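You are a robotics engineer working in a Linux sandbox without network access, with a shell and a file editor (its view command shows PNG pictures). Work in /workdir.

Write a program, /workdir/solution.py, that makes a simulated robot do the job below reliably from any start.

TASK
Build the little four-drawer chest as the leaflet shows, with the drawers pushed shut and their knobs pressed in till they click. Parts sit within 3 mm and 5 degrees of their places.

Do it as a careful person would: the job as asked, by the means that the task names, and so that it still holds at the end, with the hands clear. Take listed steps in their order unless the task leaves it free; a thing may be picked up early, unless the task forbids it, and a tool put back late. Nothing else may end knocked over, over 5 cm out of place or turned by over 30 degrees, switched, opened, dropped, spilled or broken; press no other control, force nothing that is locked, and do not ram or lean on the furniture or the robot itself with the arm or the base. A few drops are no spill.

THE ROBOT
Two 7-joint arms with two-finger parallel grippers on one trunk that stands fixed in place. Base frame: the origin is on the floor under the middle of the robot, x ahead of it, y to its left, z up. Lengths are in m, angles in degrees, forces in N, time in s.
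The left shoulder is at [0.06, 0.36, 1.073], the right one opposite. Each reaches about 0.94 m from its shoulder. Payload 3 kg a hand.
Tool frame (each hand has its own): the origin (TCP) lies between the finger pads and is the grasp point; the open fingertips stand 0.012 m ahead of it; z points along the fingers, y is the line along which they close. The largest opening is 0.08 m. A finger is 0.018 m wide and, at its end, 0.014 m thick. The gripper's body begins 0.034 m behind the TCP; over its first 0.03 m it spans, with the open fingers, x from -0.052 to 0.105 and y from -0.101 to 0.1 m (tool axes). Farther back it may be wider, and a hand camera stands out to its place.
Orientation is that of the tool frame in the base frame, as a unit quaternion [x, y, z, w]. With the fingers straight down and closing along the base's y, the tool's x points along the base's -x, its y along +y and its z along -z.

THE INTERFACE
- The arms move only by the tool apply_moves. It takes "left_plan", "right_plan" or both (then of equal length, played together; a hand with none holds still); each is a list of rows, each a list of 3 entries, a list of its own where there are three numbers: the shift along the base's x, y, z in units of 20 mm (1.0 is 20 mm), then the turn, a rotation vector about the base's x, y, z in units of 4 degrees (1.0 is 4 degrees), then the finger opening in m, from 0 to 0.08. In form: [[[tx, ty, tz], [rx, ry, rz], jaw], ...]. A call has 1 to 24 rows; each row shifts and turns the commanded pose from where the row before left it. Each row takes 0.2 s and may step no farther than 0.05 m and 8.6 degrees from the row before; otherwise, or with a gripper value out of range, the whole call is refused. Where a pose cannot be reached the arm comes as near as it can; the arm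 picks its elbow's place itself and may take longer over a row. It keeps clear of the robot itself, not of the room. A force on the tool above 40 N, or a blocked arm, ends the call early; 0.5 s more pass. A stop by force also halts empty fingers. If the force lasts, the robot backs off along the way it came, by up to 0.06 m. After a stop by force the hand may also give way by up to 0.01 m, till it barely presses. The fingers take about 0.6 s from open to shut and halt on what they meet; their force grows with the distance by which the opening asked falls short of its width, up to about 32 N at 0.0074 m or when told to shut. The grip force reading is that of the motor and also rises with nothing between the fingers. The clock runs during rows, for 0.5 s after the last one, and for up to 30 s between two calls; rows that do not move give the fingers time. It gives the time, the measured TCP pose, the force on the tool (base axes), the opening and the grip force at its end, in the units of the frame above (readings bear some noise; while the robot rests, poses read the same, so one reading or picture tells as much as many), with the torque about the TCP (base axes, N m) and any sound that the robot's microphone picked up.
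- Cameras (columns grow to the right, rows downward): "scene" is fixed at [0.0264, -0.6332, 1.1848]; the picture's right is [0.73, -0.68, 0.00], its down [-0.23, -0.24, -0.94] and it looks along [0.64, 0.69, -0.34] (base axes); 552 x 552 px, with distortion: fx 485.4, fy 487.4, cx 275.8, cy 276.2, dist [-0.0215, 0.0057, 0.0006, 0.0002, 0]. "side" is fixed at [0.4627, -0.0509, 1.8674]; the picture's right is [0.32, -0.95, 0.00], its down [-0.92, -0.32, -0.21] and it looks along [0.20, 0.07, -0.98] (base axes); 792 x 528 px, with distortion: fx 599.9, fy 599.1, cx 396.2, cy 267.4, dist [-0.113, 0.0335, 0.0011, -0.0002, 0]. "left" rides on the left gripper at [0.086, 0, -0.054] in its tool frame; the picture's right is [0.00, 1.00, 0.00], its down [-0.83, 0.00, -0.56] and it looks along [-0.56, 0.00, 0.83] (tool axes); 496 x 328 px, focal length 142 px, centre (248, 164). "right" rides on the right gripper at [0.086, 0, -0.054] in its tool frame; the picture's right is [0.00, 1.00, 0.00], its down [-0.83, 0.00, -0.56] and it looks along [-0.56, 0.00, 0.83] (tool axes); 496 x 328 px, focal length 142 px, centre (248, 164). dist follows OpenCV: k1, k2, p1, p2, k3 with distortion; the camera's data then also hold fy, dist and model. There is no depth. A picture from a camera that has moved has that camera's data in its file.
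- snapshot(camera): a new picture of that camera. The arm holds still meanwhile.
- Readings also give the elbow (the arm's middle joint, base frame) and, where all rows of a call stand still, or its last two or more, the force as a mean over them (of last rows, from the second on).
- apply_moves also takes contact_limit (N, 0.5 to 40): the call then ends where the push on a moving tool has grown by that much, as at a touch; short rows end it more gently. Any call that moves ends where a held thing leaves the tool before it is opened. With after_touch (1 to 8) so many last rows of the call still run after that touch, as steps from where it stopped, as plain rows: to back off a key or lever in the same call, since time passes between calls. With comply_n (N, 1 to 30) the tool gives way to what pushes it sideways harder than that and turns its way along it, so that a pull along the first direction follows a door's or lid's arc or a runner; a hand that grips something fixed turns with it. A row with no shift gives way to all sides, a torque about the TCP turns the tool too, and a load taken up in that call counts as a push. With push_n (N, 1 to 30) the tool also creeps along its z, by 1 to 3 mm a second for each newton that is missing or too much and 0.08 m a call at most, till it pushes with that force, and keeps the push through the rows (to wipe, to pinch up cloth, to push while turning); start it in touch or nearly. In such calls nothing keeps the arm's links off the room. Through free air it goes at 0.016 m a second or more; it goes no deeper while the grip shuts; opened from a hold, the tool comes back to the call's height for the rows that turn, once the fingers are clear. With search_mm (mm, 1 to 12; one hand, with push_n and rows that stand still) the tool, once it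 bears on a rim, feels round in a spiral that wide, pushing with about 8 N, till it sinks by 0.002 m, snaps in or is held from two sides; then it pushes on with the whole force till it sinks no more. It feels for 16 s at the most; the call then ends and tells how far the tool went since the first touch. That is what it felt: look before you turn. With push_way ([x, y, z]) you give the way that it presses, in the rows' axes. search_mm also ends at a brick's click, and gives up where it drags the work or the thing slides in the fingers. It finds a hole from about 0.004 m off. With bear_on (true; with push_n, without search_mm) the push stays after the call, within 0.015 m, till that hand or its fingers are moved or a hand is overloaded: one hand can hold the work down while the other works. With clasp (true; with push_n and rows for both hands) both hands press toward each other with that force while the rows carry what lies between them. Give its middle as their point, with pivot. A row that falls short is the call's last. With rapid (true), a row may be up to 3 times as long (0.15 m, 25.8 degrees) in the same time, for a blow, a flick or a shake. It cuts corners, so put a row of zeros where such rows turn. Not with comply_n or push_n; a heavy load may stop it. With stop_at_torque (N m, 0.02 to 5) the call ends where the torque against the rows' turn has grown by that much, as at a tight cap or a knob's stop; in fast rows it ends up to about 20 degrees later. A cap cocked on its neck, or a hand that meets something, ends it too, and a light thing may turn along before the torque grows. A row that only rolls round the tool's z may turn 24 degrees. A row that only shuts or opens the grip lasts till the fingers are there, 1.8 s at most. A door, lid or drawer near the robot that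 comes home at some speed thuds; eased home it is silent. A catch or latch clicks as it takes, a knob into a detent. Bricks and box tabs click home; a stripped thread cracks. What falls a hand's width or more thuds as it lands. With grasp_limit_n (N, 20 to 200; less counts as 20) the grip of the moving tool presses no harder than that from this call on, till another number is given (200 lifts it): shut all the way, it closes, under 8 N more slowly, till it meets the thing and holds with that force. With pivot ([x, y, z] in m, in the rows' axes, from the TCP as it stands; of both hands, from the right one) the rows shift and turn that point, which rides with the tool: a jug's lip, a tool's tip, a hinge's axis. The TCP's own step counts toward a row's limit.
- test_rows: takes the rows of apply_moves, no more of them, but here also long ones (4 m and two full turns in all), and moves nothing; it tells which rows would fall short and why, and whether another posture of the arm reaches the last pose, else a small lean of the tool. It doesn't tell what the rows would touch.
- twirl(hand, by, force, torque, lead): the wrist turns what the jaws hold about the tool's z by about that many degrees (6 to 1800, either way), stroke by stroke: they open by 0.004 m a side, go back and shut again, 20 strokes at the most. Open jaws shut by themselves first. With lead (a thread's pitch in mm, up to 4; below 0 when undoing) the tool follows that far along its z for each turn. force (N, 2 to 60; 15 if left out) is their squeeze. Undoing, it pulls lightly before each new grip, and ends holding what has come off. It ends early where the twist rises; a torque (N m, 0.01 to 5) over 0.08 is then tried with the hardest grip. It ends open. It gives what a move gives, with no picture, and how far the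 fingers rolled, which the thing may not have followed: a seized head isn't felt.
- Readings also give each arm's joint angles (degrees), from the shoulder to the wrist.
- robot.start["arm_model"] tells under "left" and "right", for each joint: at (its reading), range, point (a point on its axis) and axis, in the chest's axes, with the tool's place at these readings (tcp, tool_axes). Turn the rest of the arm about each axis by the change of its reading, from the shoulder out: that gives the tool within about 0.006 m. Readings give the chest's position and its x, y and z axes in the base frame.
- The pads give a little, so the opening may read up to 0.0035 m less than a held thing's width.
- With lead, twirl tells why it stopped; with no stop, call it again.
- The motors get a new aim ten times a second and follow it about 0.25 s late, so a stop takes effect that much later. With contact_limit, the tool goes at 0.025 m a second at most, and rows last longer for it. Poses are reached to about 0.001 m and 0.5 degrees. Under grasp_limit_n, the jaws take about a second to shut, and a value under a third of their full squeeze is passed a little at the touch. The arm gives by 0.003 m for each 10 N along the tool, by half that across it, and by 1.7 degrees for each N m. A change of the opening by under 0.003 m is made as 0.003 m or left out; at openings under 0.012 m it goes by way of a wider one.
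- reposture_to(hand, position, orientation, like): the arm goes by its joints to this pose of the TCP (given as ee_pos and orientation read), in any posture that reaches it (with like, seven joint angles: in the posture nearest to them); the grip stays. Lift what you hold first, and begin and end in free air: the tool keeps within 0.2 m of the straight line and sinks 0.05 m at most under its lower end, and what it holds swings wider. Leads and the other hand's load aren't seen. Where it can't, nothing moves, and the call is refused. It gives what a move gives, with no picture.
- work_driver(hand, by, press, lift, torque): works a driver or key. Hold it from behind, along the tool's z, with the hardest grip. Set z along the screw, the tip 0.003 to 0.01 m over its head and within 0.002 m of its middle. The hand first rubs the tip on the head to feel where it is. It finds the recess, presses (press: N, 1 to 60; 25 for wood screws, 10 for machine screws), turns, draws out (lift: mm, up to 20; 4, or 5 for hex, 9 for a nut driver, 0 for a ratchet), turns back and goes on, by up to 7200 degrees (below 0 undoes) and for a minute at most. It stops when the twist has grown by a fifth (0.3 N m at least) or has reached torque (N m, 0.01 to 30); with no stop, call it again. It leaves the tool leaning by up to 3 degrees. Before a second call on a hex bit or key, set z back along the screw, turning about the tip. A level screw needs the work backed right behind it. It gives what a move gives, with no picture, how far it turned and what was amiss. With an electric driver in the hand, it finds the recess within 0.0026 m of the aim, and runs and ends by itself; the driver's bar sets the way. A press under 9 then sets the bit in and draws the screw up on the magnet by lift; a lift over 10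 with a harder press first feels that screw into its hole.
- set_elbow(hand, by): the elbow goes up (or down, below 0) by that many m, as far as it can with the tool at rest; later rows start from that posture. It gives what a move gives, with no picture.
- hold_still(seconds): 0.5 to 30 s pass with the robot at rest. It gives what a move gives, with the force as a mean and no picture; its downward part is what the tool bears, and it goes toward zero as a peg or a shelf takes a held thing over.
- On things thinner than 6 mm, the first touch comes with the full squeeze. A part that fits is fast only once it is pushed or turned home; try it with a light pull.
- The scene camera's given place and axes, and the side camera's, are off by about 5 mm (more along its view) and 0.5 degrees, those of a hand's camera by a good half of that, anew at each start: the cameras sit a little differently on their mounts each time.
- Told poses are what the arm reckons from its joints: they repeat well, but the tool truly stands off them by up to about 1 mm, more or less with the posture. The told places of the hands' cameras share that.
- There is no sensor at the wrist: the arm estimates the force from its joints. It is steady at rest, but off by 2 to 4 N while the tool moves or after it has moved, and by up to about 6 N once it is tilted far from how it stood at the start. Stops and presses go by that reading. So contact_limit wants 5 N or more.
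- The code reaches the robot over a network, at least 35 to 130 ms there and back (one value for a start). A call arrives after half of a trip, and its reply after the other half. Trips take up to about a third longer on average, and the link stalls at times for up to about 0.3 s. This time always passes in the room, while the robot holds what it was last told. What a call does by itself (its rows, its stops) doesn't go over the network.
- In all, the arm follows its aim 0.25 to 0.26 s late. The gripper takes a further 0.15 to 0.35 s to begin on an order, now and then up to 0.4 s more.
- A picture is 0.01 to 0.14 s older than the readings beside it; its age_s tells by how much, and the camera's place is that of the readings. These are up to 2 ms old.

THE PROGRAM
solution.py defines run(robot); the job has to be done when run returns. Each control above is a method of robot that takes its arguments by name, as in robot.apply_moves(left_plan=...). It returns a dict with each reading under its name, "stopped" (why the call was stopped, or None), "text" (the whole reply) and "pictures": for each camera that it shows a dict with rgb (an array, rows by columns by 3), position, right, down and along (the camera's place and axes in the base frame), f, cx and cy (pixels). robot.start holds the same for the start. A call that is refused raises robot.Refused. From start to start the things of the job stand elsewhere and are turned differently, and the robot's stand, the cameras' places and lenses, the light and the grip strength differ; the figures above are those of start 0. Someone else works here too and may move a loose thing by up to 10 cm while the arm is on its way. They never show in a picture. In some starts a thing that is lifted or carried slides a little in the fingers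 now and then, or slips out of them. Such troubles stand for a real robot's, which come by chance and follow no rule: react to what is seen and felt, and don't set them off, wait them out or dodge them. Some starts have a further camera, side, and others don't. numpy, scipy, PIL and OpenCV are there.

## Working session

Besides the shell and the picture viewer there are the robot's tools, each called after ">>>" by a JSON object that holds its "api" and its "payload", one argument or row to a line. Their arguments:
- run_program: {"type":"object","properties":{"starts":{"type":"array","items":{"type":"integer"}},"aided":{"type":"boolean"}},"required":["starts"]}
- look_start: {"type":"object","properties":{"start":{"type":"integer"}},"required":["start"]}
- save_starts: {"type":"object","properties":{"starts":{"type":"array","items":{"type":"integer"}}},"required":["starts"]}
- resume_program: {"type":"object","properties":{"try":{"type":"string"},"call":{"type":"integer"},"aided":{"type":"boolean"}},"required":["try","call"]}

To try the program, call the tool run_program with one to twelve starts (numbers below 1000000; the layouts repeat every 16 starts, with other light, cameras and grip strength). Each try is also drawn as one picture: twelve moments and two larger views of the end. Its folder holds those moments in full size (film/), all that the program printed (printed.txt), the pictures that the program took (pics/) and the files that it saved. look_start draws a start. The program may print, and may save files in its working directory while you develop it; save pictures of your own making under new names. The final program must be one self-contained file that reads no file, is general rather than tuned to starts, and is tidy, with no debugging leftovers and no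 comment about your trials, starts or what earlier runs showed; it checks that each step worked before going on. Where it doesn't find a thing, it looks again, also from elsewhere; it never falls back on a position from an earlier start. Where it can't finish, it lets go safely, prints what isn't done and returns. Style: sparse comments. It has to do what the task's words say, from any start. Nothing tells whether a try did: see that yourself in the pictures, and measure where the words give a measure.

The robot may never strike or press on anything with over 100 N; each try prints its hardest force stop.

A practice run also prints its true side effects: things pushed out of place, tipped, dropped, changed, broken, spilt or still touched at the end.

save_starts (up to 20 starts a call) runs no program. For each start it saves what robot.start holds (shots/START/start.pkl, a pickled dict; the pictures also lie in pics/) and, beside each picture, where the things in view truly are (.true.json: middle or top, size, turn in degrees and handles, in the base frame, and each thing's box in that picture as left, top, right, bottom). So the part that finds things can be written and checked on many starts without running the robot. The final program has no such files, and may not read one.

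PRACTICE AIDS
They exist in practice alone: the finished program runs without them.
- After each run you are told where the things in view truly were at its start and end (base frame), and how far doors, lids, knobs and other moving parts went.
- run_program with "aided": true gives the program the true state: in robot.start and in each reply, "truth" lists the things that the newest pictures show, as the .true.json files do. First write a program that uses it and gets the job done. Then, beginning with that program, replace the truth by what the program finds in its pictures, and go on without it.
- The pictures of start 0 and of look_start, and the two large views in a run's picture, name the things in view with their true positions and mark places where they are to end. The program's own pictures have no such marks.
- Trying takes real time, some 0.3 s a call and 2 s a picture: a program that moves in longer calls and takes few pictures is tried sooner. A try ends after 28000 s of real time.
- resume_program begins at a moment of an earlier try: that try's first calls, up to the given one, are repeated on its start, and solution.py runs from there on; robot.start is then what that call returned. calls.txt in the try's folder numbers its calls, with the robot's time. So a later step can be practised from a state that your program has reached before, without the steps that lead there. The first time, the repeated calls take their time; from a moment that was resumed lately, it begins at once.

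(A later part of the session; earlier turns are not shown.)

```bash
cd /workdir && ls && wc -l src/* && cat build.py && cat mall.sh
```

```text
build.py
collect1.py
devlib.py
dv.py
e1.py
e2.py
e3.py
e4.py
e5.py
e6.py
e7.py
e8.py
ed.py
lib.py
m1.py
mall.sh
mock.py
mont.py
mv.py
pics
q1.py
q2.py
q3.py
q4.py
q5.py
q6.py
q7.py
q8.py
q9.py
runs
shots
solution.py
src
src_030
start0
t1.py
t10.py
t11.py
t12.py
t13.py
t2.py
t3.py
t4.py
t5.py
t6.py
t7.py
t8.py
t9.py
tab.py
tab2.py
tv.py
u1.py
u10.py
u11.py
u2.py
u3.py
u4.py
u5.py
u6.py
u7.py
u8.py
u9.py
v
w1.py
w10.py
w2.py
w3.py
w4.py
w5.py
w6.py
w7.py
w8.py
w9.py
way.pkl
x0.py
x1.py
   77 src/a_base.py
  120 src/b_shapes.py
   26 src/c_parts.py
  263 src/d_vision.py
  129 src/d_visionb.py
   52 src/e_kin.py
  196 src/f_arm.py
  221 src/g_world.py
  172 src/h_mover.py
  104 src/i_seer.py
  264 src/j_handler.py
  368 src/k_job.py
 1992 total
import glob,sys
if len(sys.argv)>1:
    s=''.join(open(f).read() for f in sorted(glob.glob('/workdir/src/[a-z]_*.py')))+open('/workdir/devlib.py').read()+'\n'+open(sys.argv[1]).read()
else:
    s=''.join(open(f).read() for f in sorted(glob.glob('/workdir/src/[a-z]_*.py')))
compile(s,'solution.py','exec')
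open('/workdir/solution.py','w').write(s)
export OMP_NUM_THREADS=1; cd /workdir; (python3 mock.py 0 1 2 3 4 5 6 7 > /tmp/m0.txt 2>&1 &  python3 mock.py 8 9 10 11 12 13 14 15 > /tmp/m1.txt 2>&1; wait); cat /tmp/m0.txt /tmp/m1.txt | sed 's/L:left L:righ L:midd L:back/PANELS/; s/R:knob R:knob R:knob R:knob/KNOBS/; s/ station([0-9 ]*) 0.[0-9]s//; s/hold(-*0 42 t0)/H/g' | cut -c1-400 | head -60
```

```bash
cd /workdir && cat src/j_handler.py
```

```text
# ---------------------------------------------------------------- picking up and putting down

# The tool's pose in the part's frame, the opening to come with, and the width read when it is held.
Grip = namedtuple("Grip", "pose jaw width")
FRONT_TILT = 47


def grips(point, headings, tilts, jaw, width, flip=False):
    return [Grip(tool_at(np.array(point) * MM, heading, tilt, flip), jaw * MM, width * MM)
            for tilt in tilts for heading in headings]


PANEL_GRIPS = grips((0, 0, 90), (90, -90), (0, 15, 28), 32, 12)
BACK_GRIPS = [grip for x in (-34, 34) for grip in grips((x, 0, 87.5), (0, 180), (0, 12), 22, 6)]
DOWEL_GRIPS = grips((0, 0, 31), range(0, 360, 30), (0, 20, 36), 24, 7)
TOP_GRIPS = grips((0, 0, 33), (0, 180), (0, 20, 35), 40, 14)
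DRAWER_GRIPS = grips((0, -43.5, 41), (90,), (FRONT_TILT,), 59, 54, True)
KNOB_GRIPS = grips((0, -11, 11), (90,), (FRONT_TILT,), 30, 16.5, True)
SHIFTING_GRIPS = {DRAWER: grips((0, -42, 44), (0, 180), (0, 15), 26, 9),
                  KNOB: grips((0, -6.7, 7), (90, -90), (0, 20), 30, 16.5)
                  + grips((0, 0, 8), (0, 180), (0, 15), 38, 25.4)}
# Offsets in mm at which a held part feels for its opening: along the finger pads, and across them.
PECKS = [(0, 0), (1.6, 0), (-1.6, 0), (0, 1.3), (0, -1.3), (3.2, 0), (-3.2, 0), (4.8, 0), (-4.8, 0)]


def backed(T, height):
    """The tool drawn back along its fingers till it is so much higher."""
    return shifted(T, T[:3, 2] * height / T[2, 2])


def lifted(take):
    """Where the tool takes a thing first: up, and a hand that leans far also back, from under what overhangs it."""
    return backed(raised(take, 0.012), 0.03 * (take[2, 2] > -0.72))


def fingertip(T):
    """The lowest point of the shut fingers."""
    x, y = -np.sign(T[2, :2]) * (np.abs(T[2, :2]) > 0.1)
    return move(T, (0.009 * x, 0.0145 * y, 0.0124))


def leaning(corner, roll, pitch):
    """A panel's lean that makes one corner of its foot the lowest point."""
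    return frame(corner) @ turn("y", np.sign(corner[0]) * roll) @ turn("x", -np.sign(corner[1]) * pitch) @ frame(-corner)


def misfit(shape, T, seat):
    """How far the lower part of a shape is from its seat, as a share of what is allowed."""
    points = shape.points[shape.points[:, 2] < 0.02]
    return np.abs((move(T, points) - move(seat, points)) / (0.003, 0.003, 0.0025)).max()


class Handler(Seer):
    def carries(self, parts, grips, ref, way):
        """Options for taking one of the parts along the way, a list of its poses in the frame of ref."""
        for part, grip in itertools.product(parts, grips):
            take, put = part.pose @ grip.pose, [ref.pose @ X @ grip.pose for X in way]
            top = max(take[2, 3] + part.shape.high[2] + 0.03, put[0][2, 3])
            poses = [backed(take, 0.055), take, lifted(take), at_height(lifted(take), top), at_height(put[0], top), *put]
            for arm in self.nearest_arms(take, put[-1]):
                if arm is not self.steadying and in_range(arm, poses):
                    taking = [raised(poses[0], 0.08)] + poses[:4]
                    if (clear(sampled(taking[2::-1] + taking[1:], 0.015, 9), grip.jaw, self.obstacles(arm))
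                            and clear(sampled(poses[4:], 0.015, 9), grip.jaw, self.obstacles(arm, part))):
                        yield arm, poses, (part, grip, way)

    def fetch(self, options):
        """Picks up the part of the first option that works; returns the arm and the way for it, or None."""
        option = self.choose(options)
        if option:
            arm, _, (part, grip, way) = option
            self.grasp(arm, part, grip)
            return arm, way

    def grasp(self, arm, part, grip):
        def take():
            return part.pose @ grip.pose

        hover = move(part.pose, part.shape.points)[:, 2].max() - take()[2, 3] + 0.022
        arm.jaw, planned = grip.jaw, part.pose
        self.travel(arm, backed(take(), max(hover + 0.02, 0.055)))
        for _ in range(4):
            view = arm.look()
            moved = self.sight(view, part)
            if np.any(np.greater(apart(planned, part.pose), (0.012, 8))):
                raise Trouble(f"the {part.name} has been moved")
            if moved < 1.5 * MM and arm.pose[2, 3] < take()[2, 3] + hover + 0.01:
                break
            arm.go(backed(take(), hover), pace=0.02)
        if part.shape is DOWEL:
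            self.triangulate(arm, view, part)
            arm.go(backed(take(), hover - 0.006), pace=0.02)
        if arm.feel(between(arm.aim, take())[:3]) and arm.pose[2, 3] > take()[2, 3] + 2.5 * MM:
            raise Trouble(f"the fingers met something on their way to the {part.name}", part)
        for tries_left in (1, 0):
            arm.grip(0)
            arm.rest()
            excess = arm.width - grip.width
            if abs(excess) < 3 * MM:
                break
            arm.grip(grip.jaw)
            if excess < 0 or not tries_left:
                raise Trouble(f"the fingers missed the {part.name}", part)
            arm.shift(UP * 1.5 * MM)  # they may have shut on its holder
        arm.grip_used, arm.held, part.origin = grip, part, part.pose
        offset = (inv(arm.pose) @ take())[:3, 3] * (1, 0, 1)
        part.pose = part.gripped = shifted(inv(grip.pose), offset)
        part.hand = arm.hand
        taken = arm.aim
        arm.go(raised(taken, 0.012), lifted(taken), pace=0.008)

    def release(self, arm, away):
        part, arm.held = arm.held, None
        part.pose, part.hand = arm.pose @ part.pose, None
        arm.grip(arm.grip_used.jaw)
        arm.rest(1)
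        arm.shift(away, 0.01)

    def tool_for(self, arm, pose):
        return pose @ inv(arm.held.pose)

    def short(self, arm, pose, way):
        """How far the held part still has to go along the way to get to a pose."""
        return between(arm.pose @ arm.held.pose, pose)[:3] @ way

    def advance(self, arm, pose, limit=6):
        """Moves the held part to a pose, by the hand's true lean, unless it touches something first."""
        reached = frame(arm.aim[:3, 3], arm.pose[:3, :3]) @ arm.held.pose
        return arm.feel(between(reached, pose)[:3], limit)

    def observe(self, arm, ref):
        """Measures the held part and the chest in one picture."""
        view, chest = arm.look(), self.world.chest
        self.sight_held(view, arm.held)
        if arm.held is not self.world.top and self.sight(view, chest, 0.4) > 0.012:  # the top hides it
            raise Trouble("the chest has been moved")
        if ref is not chest:
            ref.pose, play = chest.pose @ ref.seat, 1.5 if ref.shape is DOWEL_HOLE else 0.7  # a side panel may lean
            fit([view], {ref: sigmas(play, 0.7, 0, 0, 0, 0.5, chest.pose[:3, :3])}, self.world.scene, (2, 1.2))

    def align(self, arm, ref, X):
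        """Brings the held part to X in the frame of ref, as the hand's camera sees the two."""
        for look in range(4):
            self.observe(arm, ref)
            goal = self.tool_for(arm, ref.pose @ X)
            off, angle = apart(arm.aim, goal)
            if look and off < MM and angle < 0.4:
                break
            arm.go(goal, pace=0.008)

    def enter(self, arm, goal, way, depth):
        """Gets the held part into an opening that begins so far before the goal; feels for it if need be."""
        aside, start = arm.pose[:3, 1], depth + 0.003
        across, inside = unit(np.cross(aside, way)), depth - np.clip(depth / 4, 0.003, 0.007)
        for a, b in PECKS:
            offset = (a * across + b * aside) * MM
            if not self.advance(arm, shifted(goal, offset - way * start)):
                self.advance(arm, shifted(goal, offset - way * max(depth - 0.022, -0.004)))
            if self.short(arm, goal, way) > inside:
                arm.press(way, 9, 3)
            if self.short(arm, goal, way) < inside:
                arm.held.pose = arm.held.gripped = shifted(arm.held.pose, -offset @ arm.pose[:3, :3])
                return True
            start = self.short(arm, goal, way) + 0.003
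            arm.shift(-way * 0.005)
        self.advance(arm, shifted(goal, -way * inside))
        arm.press(way, 9, 2, search_mm=3)
        return self.short(arm, goal, way) < inside

    def corner_first(self, arm, goal, corner):
        """Dips a corner of the leaning panel into its slot, slides it to the slot's end and side, and rights it."""
        side, end = np.sign(corner[:2])
        stages = [(-2, -2.5, 5, 1.5), (-2, 1, 5, 1.5), (-2, 2, 5, 0), (1.5, 2, 5, 0), (2.5, 2, 0, 0)]
        poses = [goal @ mm(side * x, end * y, 7) @ leaning(corner, roll, pitch) for x, y, roll, pitch in stages]
        arm.go(self.tool_for(arm, raised(poses[0], 0.008)), pace=0.008)
        self.advance(arm, raised(poses[0], -0.005), 5)
        tools = sampled([self.tool_for(arm, T) for T in poses], 0.002, 1)
        arm.play([between(A, B) for A, B in zip(tools, tools[1:])], push_n=6, push_way=[0, 0, -1])

    def lower(self, arm, seat, depth, corner=None):
        """Lowers the held part into its seat on the chest, which it enters so far above it."""
        part, chest = arm.held, self.world.chest
        ref = Part("hole", DOWEL_HOLE, frame(seat[:3, 3])) if part.shape is DOWEL else chest
        above = raised(seat, depth + 0.018)
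        self.travel(arm, self.tool_for(arm, chest.pose @ above))
        for _ in range(3):
            self.align(arm, ref, raised(inv(ref.seat) @ seat, depth + 0.01))
            goal = ref.pose @ inv(ref.seat) @ seat
            if corner is not None:
                self.corner_first(arm, goal, corner)
            elif self.enter(arm, goal, -UP, depth) and self.short(arm, goal, -UP) > 2 * MM:
                arm.feel(-UP * (self.short(arm, goal, -UP) + 0.004), 12)
            arm.press(-UP, 12, 3)
            stuck = corner is None and self.short(arm, goal, -UP) < 0.6 * depth  # lifting it would lift its seat too
            if not stuck:
                self.observe(arm, chest)
            if stuck or misfit(part.shape, arm.pose @ part.pose, chest.pose @ seat) < 1:
                high = part.shape is DOWEL or self.short(arm, goal, -UP) > 2 * MM
                self.release(arm, UP * 0.04)
                if high:
                    self.tamp(arm, part, goal)
                self.world.attach(part, seat)
                return self.sight(arm.look(), chest, 0.35)
            arm.shift(UP * (depth + 0.012 - self.short(arm, goal, -UP)), 0.006)
        arm.go(self.tool_for(arm, chest.pose @ above), pace=0.008)
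        raise Trouble(f"the {part.name} does not go into its seat", chest)

    def tamp(self, arm, part, goal):
        """Pushes a part down to the goal with the shut fingertips, which also feel whether it is there."""
        head = move(goal, (0, 0, part.shape.high[2]))

        def proud():
            return fingertip(arm.pose)[2] - head[2]

        arm.grip(0)
        self.try_travel(arm, tool_at(head + UP * 0.04, yaw_of(arm.aim) + 180))
        arm.go(shifted(arm.aim, (head - fingertip(arm.aim)) * (1, 1, 0)), pace=0.015)
        arm.feel(-UP * (proud() + 0.003))
        arm.press(-UP, 12, 5)
        if proud() > 1.2 * MM:
            arm.press(-UP, 30, 8, bear_on=True)
            for _ in range(15):
                before = proud()
                arm.call("hold_still", seconds=6)
                if before - proud() < 0.2 * MM:
                    break
        left = proud()
        arm.shift(UP * 0.048, 0.008)
        if left < -5 * MM:
            raise Trouble(f"the {part.name} is not in its seat", part)
        if left > 3 * MM:
            print(f"The {part.name} stands {left / MM:.0f} mm proud of its place.")

    def set_down(self, arm, pose):
        part = arm.held
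        self.travel(arm, self.tool_for(arm, raised(pose, 0.018)))
        self.sight_held(arm.look(), part)
        arm.go(self.tool_for(arm, raised(pose, 0.01)), pace=0.008)
        arm.feel(-UP * 0.018, 5)
        self.release(arm, UP * 0.04)
        part.pose = pose
        self.sight(arm.look(), part)

    def put_back(self, arm):
        """Returns what the hand holds to where it was taken, else sets it down on what is below."""
        part = arm.held
        if part and self.route(arm, self.tool_for(arm, raised(part.origin, 0.018))):
            self.set_down(arm, part.origin)
        elif part:
            arm.feel(-UP * (move(arm.pose @ part.pose, part.shape.points)[:, 2].min() - self.world.level + 0.005), 5)
            self.release(arm, UP * 0.04)
            raise Trouble(f"the {part.name} could not be put back", part)

    def relocate(self, parts, grips, places):
        """Sets one of the parts down at one of the places."""
        bench = self.world.bench
        ways = [[inv(bench.pose) @ raised(T, 0.015), inv(bench.pose) @ T] for T in places]
        for way in ways:
            taken = self.fetch(self.carries(parts, grips, bench, way))
            if taken:
                self.set_down(taken[0], bench.pose @ way[-1])
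                return True
```

```bash
cd /workdir && cat src/k_job.py
```

```text
# ---------------------------------------------------------------- the job

DRAWER_WAY = [mm(0, -128, 6), mm(0, -106, 0.75), mm(0, -40, 0.75)]
KNOB_WAY = [KNOB_SEAT @ mm(0, -45, 0), KNOB_SEAT]
HOLD_SPOTS = [(x, 42, 132) for x in (0, -30, 30)] + [(x, y, 132) for y in (42, 28, 14) for x in (-71, 71)]
DRAWER_PUSH = tool_at((0, -0.0615, 0.026), 90, FRONT_TILT, True)


def either_way(seat):
    return [seat, seat @ turn("z", 180)]


def on_tips(T, flip):
    """The tool pose that has the lowest edge of its leaning fingertips where T has its origin."""
    return T @ mm(9 if flip else -9, 0, -12)


# Leaning fingertips set into a slot of the plinth, by which it can be slid and turned.
WEDGES = [Grip(mm(x, y, 22) @ turn("z", heading) @ on_tips(tool_at((-0.0045, 0, -0.004), 0, 22, flip), flip), jaw, 0)
          for x, y, jaw in [(0, -3.5, 0.055)] + [(x, y, jaw) for y, jaw in ((3, 0.06), (-18, 0.03), (24, 0.03))
                                                 for x in (-PITCH, PITCH)]
          for flip in (False, True) for heading in (0, 180)]
# Fingertips pressed on its rim, which only draw it along.
DRAGS = [Grip(mm(x, y, 22) @ on_tips(tool_at((0, 0, 0), heading, 30), False), 0.04, 0)
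         for x, y, heading in ((0, -60, 90), (0, 63, -90), (-82, 0, 0), (82, 0, 180))]


class Job(Handler):
    def __init__(self, robot):
        super().__init__(robot)
        self.station = None

    # ---- where the chest is built

    def gap_middle(self, x):
        """The bench's y halfway between rack and board at its x."""
        back, sides = inv(self.world.bench.pose), []
        for plate in (self.world.rack, self.world.board):
            points = move(back @ plate.pose, plate.shape.points)
            points = points[np.abs(points[:, 0] - x) < 0.08]
            sides.append(points[np.abs(points[:, 1]).argmin(), 1])
        return np.mean(sides), np.sign(sides[0] - sides[1])

    def front_poses(self, chest):
        """Where the tool has to be for the drawers and knobs of a chest with this pose."""
        return [chest @ seat @ X @ grip.pose for seat in DRAWER_SEATS
                for way, grip in ((DRAWER_WAY, DRAWER_GRIPS[0]), (KNOB_WAY, KNOB_GRIPS[0])) for X in way]

    def holds(self, arm, chest):
        """Options for bearing on the top with shut fingers, out of the way of the hand that works at the front."""
        things = [hand_at(T, 0.06) for T in self.front_poses(chest)[8:]]
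        carcass = Thing("chest", self.world.carcass, chest)
        for tilt, spot, heading, roll in itertools.product(range(0, 76, 15), HOLD_SPOTS, range(0, 360, 30), (0, 180, 90, 270)):
            T = chest @ mm(*spot) @ tool_at((0, 0, 0), heading, tilt) @ turn("z", roll)
            T = shifted(T, T[:3, 3] - fingertip(T))
            poses = [raised(T, 0.05), T]
            if in_range(arm, poses) and clear(poses[::-1], 0, things, 0.012) and clear([raised(T, 0.004)], 0, [carcass]):
                yield arm, poses, None

    def worth(self, chest):
        """In how many ways, up to five, the chest could be held there; 0 if it could not be built there."""
        world, back = self.world, self.world.panels[3]
        arm, front = self.nearest_arms(world.board.pose)[0], self.front_poses(chest)
        fixed = [world.bench, world.rack, world.board]
        if any(touch(PLINTH, raised(chest, 0.008), t.shape, t.pose, 0.006) for t in fixed):
            return 0
        if not (clear(front, 0.06, fixed + world.knobs + world.drawers, 0.002) and self.postures(arm, front)):
            return 0
        backs = ([back.pose @ grip.pose, raised(chest @ S @ grip.pose, 0.12), chest @ S @ grip.pose]
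                 for grip in BACK_GRIPS for S in either_way(back.seat))
        if not any(self.postures(hand, poses) for poses in backs for hand in self.arms):
            return 0
        holds = (1 for _, poses, _ in self.holds(arm.other, chest) if self.postures(arm.other, poses))
        return sum(itertools.islice(holds, 5))

    def choose_station(self):
        best = 0
        for yaw, x, aside in itertools.product((0, 20, -20, 50, -50), (0.135, 0.115, 0.1, 0.085), (0.025, 0.012, 0)):
            y, to_rack = self.gap_middle(x)
            station = self.world.bench.pose @ flat(x, y + to_rack * aside, 0, yaw) @ FACING
            if best < 5 and (worth := self.worth(station)) > best:
                best, self.station = worth, station
        if not best:
            raise Trouble("no place to build the chest at")

    # ---- step 1: the plinth

    def plinth_path(self):
        world, start = self.world, self.world.chest.pose
        things = world.obstacles(world.chest, world.bench, world.leaflet, *world.dowels)
        spots = [move(world.bench.pose, (x, self.gap_middle(x)[0] + dy, 0))
                 for x in (0.16, 0.135, 0.19, 0.11, 0.22) for dy in (0, 0.008, -0.008)]
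        ways = [[]] + [[frame(p, start[:3, :3]), frame(p, self.station[:3, :3])] for p in spots]
        for margin, way in itertools.product((0.012, 0.005, 0.001), ways):
            path = sampled([start, *way, self.station], 0.01, 5)
            free = [T for T in path if min(apart(T, end)[0] + apart(T, end)[1] * 0.002 for end in (start, self.station)) > 2 * margin]
            if not any(touch(PLINTH, T, t.shape, t.pose, margin) for T in free for t in things):
                return path
        raise Trouble("no room to slide the plinth")

    def clear_dowels(self, path):
        """Stands the dowels aside that are in the plinth's way or would be shut in by the chest."""
        world = self.world
        for dowel in world.dowels:
            others, walls = world.obstacles(world.chest, *world.panels), Thing("chest", world.walls, self.station)
            takes = ([backed(T, 0.06), T, raised(T, 0.11)] for T in (dowel.pose @ grip.pose for grip in DOWEL_GRIPS))
            in_way = any(touch(PLINTH, T, DOWEL, dowel.pose, 0.01) for T in path)
            if in_way or not any(clear(poses, 0.024, others) and clear(sampled(poses, 0.02, 9), 0.024, [walls], 0.005)
                                 and any(self.postures(arm, poses) for arm in self.arms) for poses in takes):
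                if not self.relocate([dowel], DOWEL_GRIPS, self.free_places(dowel, path[::2])) and in_way:
                    raise Trouble("a dowel is in the plinth's way")

    def free_places(self, part, plinths):
        """Places on level ground where the part stands well apart from everything, the nearest first."""
        world = self.world
        points = np.vstack([move(t.pose, t.shape.points) for t in world.obstacles(part, world.bench, world.leaflet)])
        points = points[points[:, 2] > world.level + 0.012]
        tree = cKDTree(np.vstack([points] + [move(T, PLINTH.points) for T in plinths])[:, :2])
        spots = np.mgrid[0.035:0.2:0.012, -0.4:0.4:0.012, 0:1].reshape(3, -1).T
        spots = move(world.bench.pose, spots[np.abs(spots[:, 1] - self.gap_middle(0.14)[0]) > 0.145])
        spots = spots[tree.query(spots[:, :2])[0] > 0.034]
        places = []
        for p in spots[np.argsort(np.linalg.norm(spots - part.pose[:3, 3], axis=1))]:
            T = world.stood(frame(p, part.pose[:3, :3]), part.shape)
            even = len({world.ground(p + 0.012 * np.array([a, b, 0])) for a in (-1, 1) for b in (-1, 1)}) == 1
            if (even and all(apart(T, other)[0] > 0.025 for other in places) and world.vacant(part, raised(T, 0.002), 0)
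                    and not any(touch(PLINTH, P, part.shape, T) for P in plinths)):
                places.append(T)
                if len(places) == 8:
                    break
        return places

    def strokes(self, path):
        for wedges, share in itertools.product((WEDGES, DRAGS), (1, 0.7, 0.45, 0.25)):
            stretch = path[:max(2, int(share * len(path)))]
            for wedge in wedges if wedges is WEDGES or apart(path[0], stretch[-1])[1] < 8 else []:
                poses = [T @ wedge.pose for T in stretch]
                checked = [raised(poses[0], 0.06), raised(poses[0], 0.03)] + poses[::2] + [poses[-1], raised(poses[-1], 0.04)]
                for arm in self.nearest_arms(poses[0], poses[-1]):
                    if in_range(arm, poses) and clear(checked, wedge.jaw, self.obstacles(arm, self.world.chest), 0.004):
                        yield arm, checked[1:2] + poses[:-1:max(4, len(poses) // 10)] + checked[-2:], (wedge, stretch)

    def bring_plinth(self):
        chest = self.world.chest
        for _ in range(10):
            off, angle = apart(chest.pose, self.station)
            if off < 0.006 and angle < 3:
                self.station = chest.pose
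                return self.clear_dowels([chest.pose])
            path = self.plinth_path()
            self.clear_dowels(path)
            option = self.choose(self.strokes(path))
            if not option:
                raise Trouble("no way to slide the plinth")
            arm, _, (wedge, stretch) = option
            arm.jaw = wedge.jaw
            self.travel(arm, raised(chest.pose @ wedge.pose, 0.06))
            for height in (0.02, 0.008):
                view = arm.look()
                self.sight(view, chest)
                if self.world.slot_contrast([view]) < -0.05:
                    chest.pose = chest.pose @ turn("z", 180)
                if np.any(np.greater(apart(chest.pose, path[0]), (0.008, 6))):
                    raise Trouble("the plinth is not as it was")
                arm.go(raised(chest.pose @ wedge.pose, height), pace=0.02)
            arm.feel(-UP * 0.012)
            if arm.pose[2, 3] > (chest.pose @ wedge.pose)[2, 3] + 0.006:
                raise Trouble("the fingertips missed the plinth's slot", chest)
            arm.press(-UP, 8, 3)
            poses = [T @ wedge.pose for T in sampled([chest.pose] + stretch[1:], 0.005, 3)]
            arm.play([between(A, B) * [1, 1, 0, 0, 0, 1] for A, B in zip(poses, poses[1:])], push_n=8, push_way=[0, 0, -1])
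            chest.pose = flat(*(arm.pose @ inv(wedge.pose))[:2, 3], self.world.level, yaw_of(arm.pose @ inv(wedge.pose)))
            arm.shift(UP * 0.05)
            self.sight(arm.look(), chest)
        raise Trouble("the plinth does not get to its place")

    # ---- steps 2 to 6: the carcass

    def fit_from_above(self, parts, choices, depth, corner=None):
        """Fits one of the parts by the first of the choices (grip, seat) that the arms can manage."""
        loose, lean = [part for part in parts if not part.fitted], np.eye(4) if corner is None else leaning(corner, 5, 1.5)
        ways = ((grip, [raised(S, depth + 0.018), raised(S @ lean, 0.004), S]) for grip, S in choices)
        taken = self.fetch(option for grip, way in ways for option in self.carries(loose, [grip], self.world.chest, way))
        if not taken:
            raise Trouble(f"no way to fit the {parts[0].name}", min(loose, key=lambda part: part.match))
        arm, way = taken
        self.lower(arm, way[-1], depth, corner)

    def fit_panel(self, panel):
        if panel.shape is BACK:
            self.fit_from_above([panel], itertools.product(BACK_GRIPS, either_way(panel.seat)), 0.096)
        else:
            seat = self.world.chest.pose @ panel.seat
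            side = np.sign(move(inv(seat), self.nearest_arms(panel.pose, seat)[0].chain.shoulder)[0])
            corner = np.array([side * 6 * MM, panel.shape.low[1], 0])
            self.fit_from_above([panel], itertools.product(PANEL_GRIPS, [panel.seat]), 0.008, corner)

    def fit_dowel(self, seat):
        """The camera had best look along the panel: then a dowel that misses its hole cannot pass beside it."""
        choices = [(grip, S) for heading in (90, 60, 120, 30, 150, 0) for grip in DOWEL_GRIPS
                   for S in either_way(seat @ turn("z", heading - yaw_of(grip.pose)))]
        self.fit_from_above(self.world.dowels, choices, 0.014)

    def fit_top(self):
        top = self.world.top
        self.fit_from_above([top], itertools.product(TOP_GRIPS, either_way(top.seat)), 0.016)

    # ---- steps 7 and 8: drawers and knobs

    def steady_chest(self):
        if self.steadying:
            return self.renew_hold()
        chest = self.world.chest
        option = self.choose(self.holds(self.nearest_arms(self.world.board.pose)[1], chest.pose))
        if not option:
            raise Trouble("no way to hold the chest")
        arm, (above, T), _ = option
        arm.jaw = 0
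        self.travel(arm, above)
        if self.sight(arm.look(), chest, enough=0.35) > 0.008:
            raise Trouble("the chest has been moved")
        arm.go(raised(T, 0.008), pace=0.02)
        arm.feel(-UP * 0.014)
        arm.press(-UP, 26, bear_on=True)
        self.steadying = arm

    def renew_hold(self):
        """An overload of either arm ends the push."""
        if self.steadying.force[2] < 12:
            self.steadying.press(-UP, 26, bear_on=True)

    def leave_chest(self):
        if self.steadying:
            arm, self.steadying = self.steadying, None
            arm.shift(UP * 0.04, 0.008)

    def fetch_from_board(self, parts, grips, ref, way):
        """Picks up a drawer or knob for the front. One that is out of the wrist's reach is first set down nearer."""
        loose = [part for part in parts if not part.fitted]

        def handy(place):
            twin = Thing("twin", parts[0].shape, place)
            return any(self.postures(arm, poses) for arm, poses, _ in self.carries([twin], grips, ref, way))

        for _ in range(3):
            self.steady_chest()
            taken = self.fetch(self.carries(loose, grips, ref, way))
            if taken:
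                return taken[0]
            homes = [part.holder.pose @ part.home for part in parts]
            places = [T for T in homes if all(apart(T, part.pose)[0] > 0.05 for part in loose) and handy(T)]
            self.leave_chest()
            if not self.relocate(loose, SHIFTING_GRIPS[parts[0].shape], places):
                break
        raise Trouble(f"no way to take a {parts[0].name}", min(loose, key=lambda part: part.match))

    def fit_drawer(self, seat):
        world, chest = self.world, self.world.chest
        arm = self.fetch_from_board(world.drawers, DRAWER_GRIPS, chest, [seat @ X for X in DRAWER_WAY])
        drawer = arm.held
        self.travel(arm, self.tool_for(arm, chest.pose @ seat @ DRAWER_WAY[0]))
        for _ in range(4):
            self.renew_hold()
            self.align(arm, chest, seat @ DRAWER_WAY[1])
            inward, goal = chest.pose[:3, 1], chest.pose @ seat @ mm(0, 0, 0.75)
            if self.enter(arm, goal, inward, 0.093):
                arm.feel(inward * (self.short(arm, goal, inward) - 0.04), 10)
            if self.short(arm, goal, inward) < 0.046:
                self.release(arm, -inward * 0.035)
                return world.attach(drawer, seat)
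            arm.shift(inward * (self.short(arm, goal, inward) - 0.112), 0.006)
        raise Trouble("the drawer does not go into its opening")

    def shut(self, seat):
        """Pushes a drawer home with the shut fingertips."""
        self.steady_chest()
        arm, chest = self.steadying.other, self.world.chest
        inward, home = chest.pose[:3, 1], chest.pose @ seat @ DRAWER_PUSH
        arm.grip(0)
        if not self.choose([(arm, [shifted(home, -inward * 0.055), shifted(home, -inward * 0.003)], None)]):
            raise Trouble("no way to shut the drawer")
        self.travel(arm, shifted(home, -inward * 0.055))
        for limit in (7, 14, 22):
            arm.feel(inward * (between(arm.pose, home)[:3] @ inward + 0.004), limit)
            stop = arm.pose
            if between(stop, home)[:3] @ inward < 1.5 * MM:
                break
        arm.shift(-inward * 0.05)
        self.sight(arm.look(), chest, 0.4)
        if between(stop, chest.pose @ seat @ DRAWER_PUSH)[:3] @ inward > 5 * MM:
            raise Trouble("the drawer is not shut")

    def fit_knob(self, drawer):
        chest = self.world.chest
        arm = self.fetch_from_board(self.world.knobs, KNOB_GRIPS, drawer, KNOB_WAY)
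        knob, clicks = arm.held, arm.clicks
        self.travel(arm, self.tool_for(arm, drawer.pose @ KNOB_WAY[0]))
        for _ in range(3):
            self.renew_hold()
            self.align(arm, drawer, KNOB_SEAT @ mm(0, -38, 0))
            inward, goal = chest.pose[:3, 1], drawer.pose @ KNOB_SEAT
            for force in (12, 17, 23) if self.enter(arm, goal, inward, 0.0072) else ():
                if arm.clicks == clicks:
                    arm.press(inward, force, 6)
            if arm.clicks > clicks:
                self.release(arm, -inward * 0.045)
                return self.world.attach(knob, drawer.seat @ KNOB_SEAT)
            arm.shift(inward * (self.short(arm, goal, inward) - 0.05), 0.008)
        raise Trouble("the knob does not click in")

    # ---- the whole

    def attempt(self, step, *arguments):
        """Does a step, and again after a trouble, unless its part has been fitted by then."""
        lost, fitted = [], self.world.fitted
        for tries_left in range(6, -1, -1):
            try:
                self.recover(lost)
                return fitted == self.world.fitted and step(*arguments)
            except Trouble as trouble:
                print("trouble:", trouble)
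                if not tries_left:
                    raise
                lost += [trouble.missing] * (trouble.missing not in lost + [None])

    def recover(self, lost):
        for arm in self.arms:
            self.put_back(arm)
        while lost:
            self.leave_chest()
            self.search(lost[-1])
            lost.pop()

    def build(self):
        world = self.world
        self.attempt(self.find_bench)
        self.attempt(self.survey)
        self.choose_station()
        self.attempt(self.bring_plinth)
        for panel in world.panels:
            self.attempt(self.fit_panel, panel)
        for seat in DOWEL_SEATS:
            self.attempt(self.fit_dowel, seat)
        self.attempt(self.fit_top)
        for seat in DRAWER_SEATS:
            self.attempt(self.fit_drawer, seat)
            self.attempt(self.shut, seat)
        for drawer in sorted(world.drawers, key=lambda drawer: drawer.seat[2, 3]):
            self.attempt(self.fit_knob, drawer)

    def withdraw(self):
        """Lets go of everything and takes the hands clear."""
        for step, *arguments in [(self.put_back, arm) for arm in self.arms] + [(self.leave_chest,)] + [(self.retire, arm) for arm in self.arms]:
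            try:
                step(*arguments)
            except Trouble as trouble:
                print("trouble:", trouble)


def run(robot):
    job = Job(robot)
    try:
        job.build()
    except Trouble as trouble:
        print("Not finished:", trouble, "- not fitted:", ", ".join(p.name for p in job.world.parts[1:] if not p.fitted))
    job.withdraw()
```

```bash
cd /workdir && cat src/f_arm.py src/h_mover.py
```

```text
# ---------------------------------------------------------------- arms

OPEN = 0.08
DOWN = np.diag([-1.0, 1.0, -1.0, 1.0])
NICHE = (-0.59, 0.51)  # the bench's y at which an arm's joints meet the walls


class Trouble(Exception):
    """A step went wrong; missing is the part that has to be looked for again, if any."""

    def __init__(self, message, missing=None):
        super().__init__(message)
        self.missing = missing


def tool_at(p, heading, tilt=0, flip=False):
    """Fingers down, leaning by tilt toward heading; the camera is behind them, or ahead if flipped."""
    return frame(p) @ turn("z", heading) @ turn("y", -tilt) @ turn("z", 180 * flip) @ DOWN


def raised(T, dz):
    return shifted(T, UP * dz)


def at_height(T, z):
    return raised(T, z - T[2, 3])


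def sampled(poses, length, degrees):
    """The poses with more of them in between, at most so far apart."""
    dense = [poses[0]]
    for A, B in zip(poses, poses[1:]):
        off, angle = apart(A, B)
        count, d = int(np.ceil(max(off / length, angle / degrees))), between(A, B)
        dense += [nudged(A, d * (i + 1) / count) for i in range(count)]
    return dense


class Arm:
    def __init__(self, robot, hand, state, bench):
        self.robot, self.hand, self.state, self.bench = robot, hand, state, bench
        chest = frame(state["chest position"], np.array(state["chest axes"]).T)
        self.chain = Chain(state["arm_model"][hand], chest)
        self.eye = Eye(hand)
        self.jaw = OPEN
        self.other = self.held = self.grip_used = None
        self.clicks = 0
        self.aim = self.pose

    def reading(self, name):
        return np.array(self.state[f"{self.hand}_{name}"])

    @property
    def pose(self):
        return frame(self.reading("ee_pos"), Rotation.from_quat(self.reading("orientation")).as_matrix())

    @property
    def force(self):
        return self.reading("wrist_force")

    @property
    def width(self):
        return float(self.reading("gripper_width"))

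    @property
    def joints(self):
        return np.radians(self.reading("joint angles"))

    def call(self, control, **arguments):
        try:
            reply = getattr(self.robot, control)(**arguments)
        except self.robot.Refused as refusal:
            self.aim = self.pose
            raise Trouble(f"the robot refused a move: {refusal}")
        self.state.update(reply)
        off, angle = apart(self.aim, self.pose)
        if reply["stopped"] or "push_n" in arguments or off > 1.3 * MM or angle > 0.7:
            self.aim = self.pose
        self.clicks += bool(re.search("heard:.*(snap|click)", reply["text"]))
        if self.held and ("left the tool" in (reply["stopped"] or "") or self.width < 2 * MM):
            part, self.held = self.held, None
            part.pose, part.hand = self.pose @ part.pose, None
            raise Trouble(f"the {part.name} slipped out of the fingers", part)
        return reply

    def row(self, step):
        return [[float(v) / 0.02 for v in step[:3]], [float(v) / 4 for v in np.degrees(step[3:])], float(self.jaw)]

    def leeway(self, q):
        """For postures (n, 7): how far the arm is from the walls."""
        y = move(inv(self.bench.pose), self.chain.forward(q)[2][:, 2:])[..., 1]
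        return np.minimum(y - NICHE[0], NICHE[1] - y).min(1)

    def safe_rows(self, steps):
        """How many of the steps can be played without the elbow drifting to a wall."""
        q, T, doubt = self.joints[None], self.aim, 0
        for count, step in enumerate(steps):
            if step.any():
                T, before = nudged(T, step), self.leeway(q)[0]
                q = self.chain.solve(T, q, 3)[0]
                doubt += np.linalg.norm(step * (1, 1, 1, 0.25, 0.25, 0.25)) * (0.1 if self.chain.margin(q)[0] > 12 else 0.6)
                if self.leeway(q)[0] < min(doubt, before - 0.5 * MM):
                    return count
        return len(steps)

    def play(self, steps, **options):
        steps, start = steps or [np.zeros(6)], self.aim
        while steps:
            count = self.safe_rows(steps[:24])
            if count < min(3, len(steps)):
                self.call("set_elbow", hand=self.hand, by=0.25)
                count = self.safe_rows(steps[:24])
            if not count:
                raise Trouble(f"the {self.hand} elbow is too near the wall")
            rows, steps = steps[:count], steps[count:]
            self.aim = functools.reduce(nudged, rows, self.aim)
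            reply = self.call("apply_moves", **{self.hand + "_plan": [self.row(step) for step in rows]}, **options)
            if reply["stopped"]:
                break
        if apart(start, self.aim)[0] > 0.03:
            self.aim = nudged(self.aim, between(self.aim, self.pose) / 2)
        return reply

    def steps(self, poses, pace):
        """Eased steps through the poses, each at most pace long."""
        steps, here = [], self.aim
        for T in poses:
            d = between(here, T)
            size = max(np.linalg.norm(d[:3]) / pace, np.degrees(np.linalg.norm(d[3:])) / 8)
            if size < 1e-3 and len(poses) > 1:
                continue
            share = np.ones(max(1, int(np.ceil(size))))
            if len(share) > 1:
                share = np.r_[0.35, share[1:], 0.65, 0.25]
            steps += [d * s for s in share / share.sum()] + [np.zeros(6)] * int(size > 1)
            here = T
        return steps

    def go(self, *poses, pace=0.04, jaw=None, **options):
        if jaw is not None:
            self.jaw = jaw
        for way in (poses, poses[-1:]):
            reply = self.play(self.steps(way, pace), **options)
            off, angle = apart(self.pose, poses[-1])
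            if reply["stopped"] or off > 0.01 or off < 1.3 * MM and angle < 0.7:
                break
        return reply

    def shift(self, d, pace=0.015, **options):
        rows = max(1, int(np.ceil(np.linalg.norm(d) / pace)))
        return self.play([np.r_[d / rows, 0, 0, 0]] * rows, **options)

    def feel(self, d, limit=6):
        """Moves by d unless the hand touches something first; tells whether it did."""
        return bool(self.shift(d, 0.005, contact_limit=limit)["stopped"])

    def press(self, way, force, rows=4, **options):
        self.rest(rows, push_n=force, push_way=[float(v) for v in way], **options)

    def rest(self, rows=2, **options):
        return self.play([np.zeros(6)] * rows, **options)

    def grip(self, jaw, **options):
        self.jaw = jaw
        self.rest(1, **options)
        return self.width

    def look(self):
        picture = self.robot.snapshot(camera=self.hand)["pictures"][self.hand]
        return View(picture, self.eye, self.width, self.other.pose)

    def raise_elbow(self):
        """Brings the elbow back up if it has drifted to one side."""
        if self.chain.swing(self.chain.forward(self.joints[None])[2])[0] > 0.09:
            self.call("set_elbow", hand=self.hand, by=0.25)

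    def can_follow(self, *poses):
        chain = (self.aim,) + poses
        rows = [self.row(between(A, B)) for A, B in zip(chain, poses)]
        try:
            return "fall short" not in self.robot.test_rows(**{self.hand + "_plan": rows})["text"]
        except self.robot.Refused:
            return False

    def reposture(self, T, like):
        return self.call("reposture_to", hand=self.hand, position=T[:3, 3].tolist(),
                         orientation=Rotation.from_matrix(T[:3, :3]).as_quat().tolist(), like=np.degrees(like).tolist())


def make_arms(robot, bench):
    state = dict(robot.start)
    left, right = (Arm(robot, hand, state, bench) for hand in HANDS)
    left.other, right.other = right, left
    return left, right



# ---------------------------------------------------------------- moving among the things

REST_POSTURE = np.radians([0, -6, 0, 130, 0, 55, 0])
HAND_BODY = [(-24, 24, -105, 105, -106, -33), (-55, -20, -19, 19, -83, -39), (20, 90, -15, 15, -101, -60),
             (74, 96, -14, 14, -62, -45), (80, 107, -14, 14, -80, -57), (-48, 48, -48, 48, -230, -106)]


@functools.lru_cache(None)
def hand_shape(jaw_mm):
    j = jaw_mm / 2
    finger = [(-9, 9, j, j + 14.5, -6, 12.4), (-10.5, 10.5, j + 2, j + 20, -14, -6), (-11, 11, j + 6, j + 26, -36, -14)]
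    return Shape(finger + [(a, b, -d, -c, e, f) for a, b, c, d, e, f in finger] + HAND_BODY, step=4)


def hand_at(T, jaw):
    return Thing("hand", hand_shape(round(jaw / MM)), T)


def clear(poses, jaw, things, margin=MM, held=None):
    """Whether the hand, and what it holds, keeps off the things at all these poses."""
    movers = [hand_at(np.eye(4), jaw)] + [held] * bool(held)
    return not any(touch(m.shape, T @ m.pose, t.shape, t.pose, margin) for T in poses for m in movers for t in things)


def in_range(arm, poses):
    return all(np.linalg.norm(move(T, (0, 0, -0.21)) - arm.chain.shoulder) < 0.81 for T in poses)


class Mover:
    """Picks arms, postures and routes. An option is (arm, the tool poses it has to follow, a note for the caller)."""

    def __init__(self, robot):
        self.robot, self.world = robot, World()
        self.arms = make_arms(robot, self.world.bench)
        self.steadying = None

    def obstacles(self, arm, *but):
        other = arm.other
        return self.world.obstacles(*but) + [hand_at(other.pose, other.jaw)] * (other is self.steadying)

    def nearest_arms(self, *poses):
        return sorted(self.arms, key=lambda arm: max(np.linalg.norm(T[:3, 3] - arm.chain.shoulder) for T in poses))

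    def home(self, arm):
        heading, (x, y, _) = yaw_of(self.world.bench.pose), arm.chain.shoulder
        return flat(x, y, self.world.level + 0.33, heading) @ tool_at((0.35, 0, 0.02), 0)

    def aloft(self, arm, T):
        """A pose over T that is high enough, and far enough from the leaflet, for the arm to change its posture."""
        bench = self.world.bench.pose
        x, y, _ = move(inv(bench), T[:3, 3])
        if arm.other is self.steadying:
            y = (y + move(inv(bench), self.home(arm)[:3, 3])[1]) / 2
        return frame(move(bench, (min(x, 0.1), y, 0.32)), T[:3, :3])

    def routes(self, arm, B):
        """Ways to B that keep clear of things: across at the level of either end, or as little above it as may be."""
        A, things, jaw = arm.pose, self.obstacles(arm), max(arm.jaw, arm.width)
        d, levels = between(A, B), sorted((A[2, 3], B[2, 3]), reverse=True)
        inward, along = self.world.bench.pose[:3, :2].T
        bends = [inward * (inward @ d[:3]), along * (along @ d[:3]), d[:3] / 2 - 0.08 * inward]
        for margin, low in itertools.product((0.011, 0.002), levels[:1 + int(abs(d[2]) > 0.03)]):
            vias = [[]] + [[nudged(A, np.r_[bend, d[3:] / 2])] for bend in bends]
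            for z in np.arange(low, max(low + 0.01, self.world.level + 0.42), 0.012):
                if not vias or z > low + 0.01 and not clear([at_height(A, z), at_height(B, z)], jaw, things, 0):
                    break
                blocked = []
                for via in vias:
                    legs = [at_height(T, z) for T in [A, *via, B]]
                    checked = [A] * int(z < A[2, 3]) + legs + [B] * int(z < B[2, 3])
                    if clear(sampled(checked, 0.015, 8), jaw, things, margin, arm.held):
                        yield legs + [B]
                    else:
                        blocked.append(via)
                vias = blocked

    def route(self, arm, B):
        return next((way for way in self.routes(arm, B) if arm.can_follow(*way)), None)

    def try_travel(self, arm, T, jaw=None):
        way = self.route(arm, T)
        if way:
            arm.go(*way, pace=0.03 if arm.held else 0.045, jaw=jaw)
        off, angle = apart(arm.pose, T)
        return off < 0.006 and angle < 3

    def travel(self, arm, T):
        if not self.try_travel(arm, T):
            raise Trouble(f"the {arm.hand} hand did not get to its place")

    def retire(self, arm):
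        home = self.home(arm)
        if arm is not self.steadying and apart(arm.pose, home)[0] > 0.03:
            arm.raise_elbow()
            if not self.try_travel(arm, home) and not arm.held:
                self.reposture(arm, home, REST_POSTURE)

    def reposture(self, arm, T, like):
        here, home = arm.pose, self.home(arm)[:3, 3]
        starts = [self.aloft(arm, here), frame(home, here[:3, :3]), frame((home + here[:3, 3]) / 2 + 0.07 * UP, here[:3, :3])]
        try:
            return (any(self.try_travel(arm, start) for start in starts)
                    and arm.leeway(np.linspace(arm.joints, like, 9)[1:]).min() > 0 and bool(arm.reposture(T, like)))
        except Trouble:
            return False

    def ease(self, arm, poses, q):
        """For each posture at the first pose: its least margin, in degrees, while it follows the poses."""
        things = self.world.obstacles(self.world.leaflet)
        worst = np.full(len(q), 25.0)
        for T in sampled(poses, 0.08, 20)[1:] or poses:
            alive = worst > 0
            if not alive.any():
                break
            q = q.copy()
            q[alive], reached, joints = arm.chain.solve(T, q[alive], 5)
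            forearm = np.linspace(joints[:, 3], joints[:, 5], 4, axis=1)
            room = np.min([t.shape.distance(move(inv(t.pose), forearm)) for t in things], (0, 2)) - 0.07
            elbow = np.min([joints[:, 3, 2] - arm.chain.shoulder[2] + 0.06, 0.115 - arm.chain.swing(joints),
                            arm.leeway(q[alive]) - 0.01], 0)
            worst[alive] = np.min([worst[alive], arm.chain.margin(q[alive]), room * 500, elbow * 200], 0) * reached
        return worst

    def postures(self, arm, poses):
        """Postures at the first pose from which the arm can follow the poses, the easiest first."""
        if not in_range(arm, poses):
            return []
        seeds = np.random.default_rng(0).uniform(*arm.chain.limits.T, (32, 7)) * (0.3, 0.5, 0.2, 1, 1, 0.8, 1)
        seeds[:, 0] += np.arctan2(*(poses[0][:2, 3] - arm.chain.shoulder[:2])[::-1])
        q, reached, _ = arm.chain.solve(poses[0], seeds, 30)
        q = q[reached & (np.abs(q[:, 2]) < 1.2)]
        ease = self.ease(arm, poses[:1] + poses, q)
        kept = []
        for i in np.argsort(10 * np.abs(q[:, 2]) + 2 * np.abs(q[:, 4]) - ease):
            if ease[i] > 3 and all(np.abs(q[i] - other).max() > 0.5 for other in kept):
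                kept.append(q[i])
        return kept

    def can_do(self, arm, poses):
        way = self.route(arm, poses[0])
        return way is not None and arm.can_follow(*way, *poses[1:])

    def choose(self, options):
        """The first option that its arm can follow, after a change of posture if need be; None if there is none."""
        later = []
        for arm in set(self.arms) - {self.steadying}:
            arm.raise_elbow()
        for option in options:
            arm, poses, _ = option
            if not in_range(arm, poses):
                continue
            levels = (max(arm.pose[2, 3], self.world.level + 0.18), poses[0][2, 3] + 0.03)
            ways = ([arm.pose, at_height(arm.pose, z), at_height(poses[0], z)] + poses for z in levels)
            if any(self.ease(arm, way, arm.joints[None])[0] > 3 for way in ways):
                self.retire(arm.other)
                if self.can_do(arm, poses):
                    return option
            later.append(option)
            if len(later) % 6 == 0 and (option := self.choose_posture(later[-6:])):
                return option
        return self.choose_posture(later[len(later) // 6 * 6:])

    def choose_posture(self, options):
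        for option in options:
            arm, poses, _ = option
            high = self.aloft(arm, poses[0])
            for q in [] if arm.held else self.postures(arm, [high, raised(poses[0], 0.07)] + poses)[:2]:
                self.retire(arm.other)
                if self.reposture(arm, high, q) and self.can_do(arm, poses):
                    return option
```

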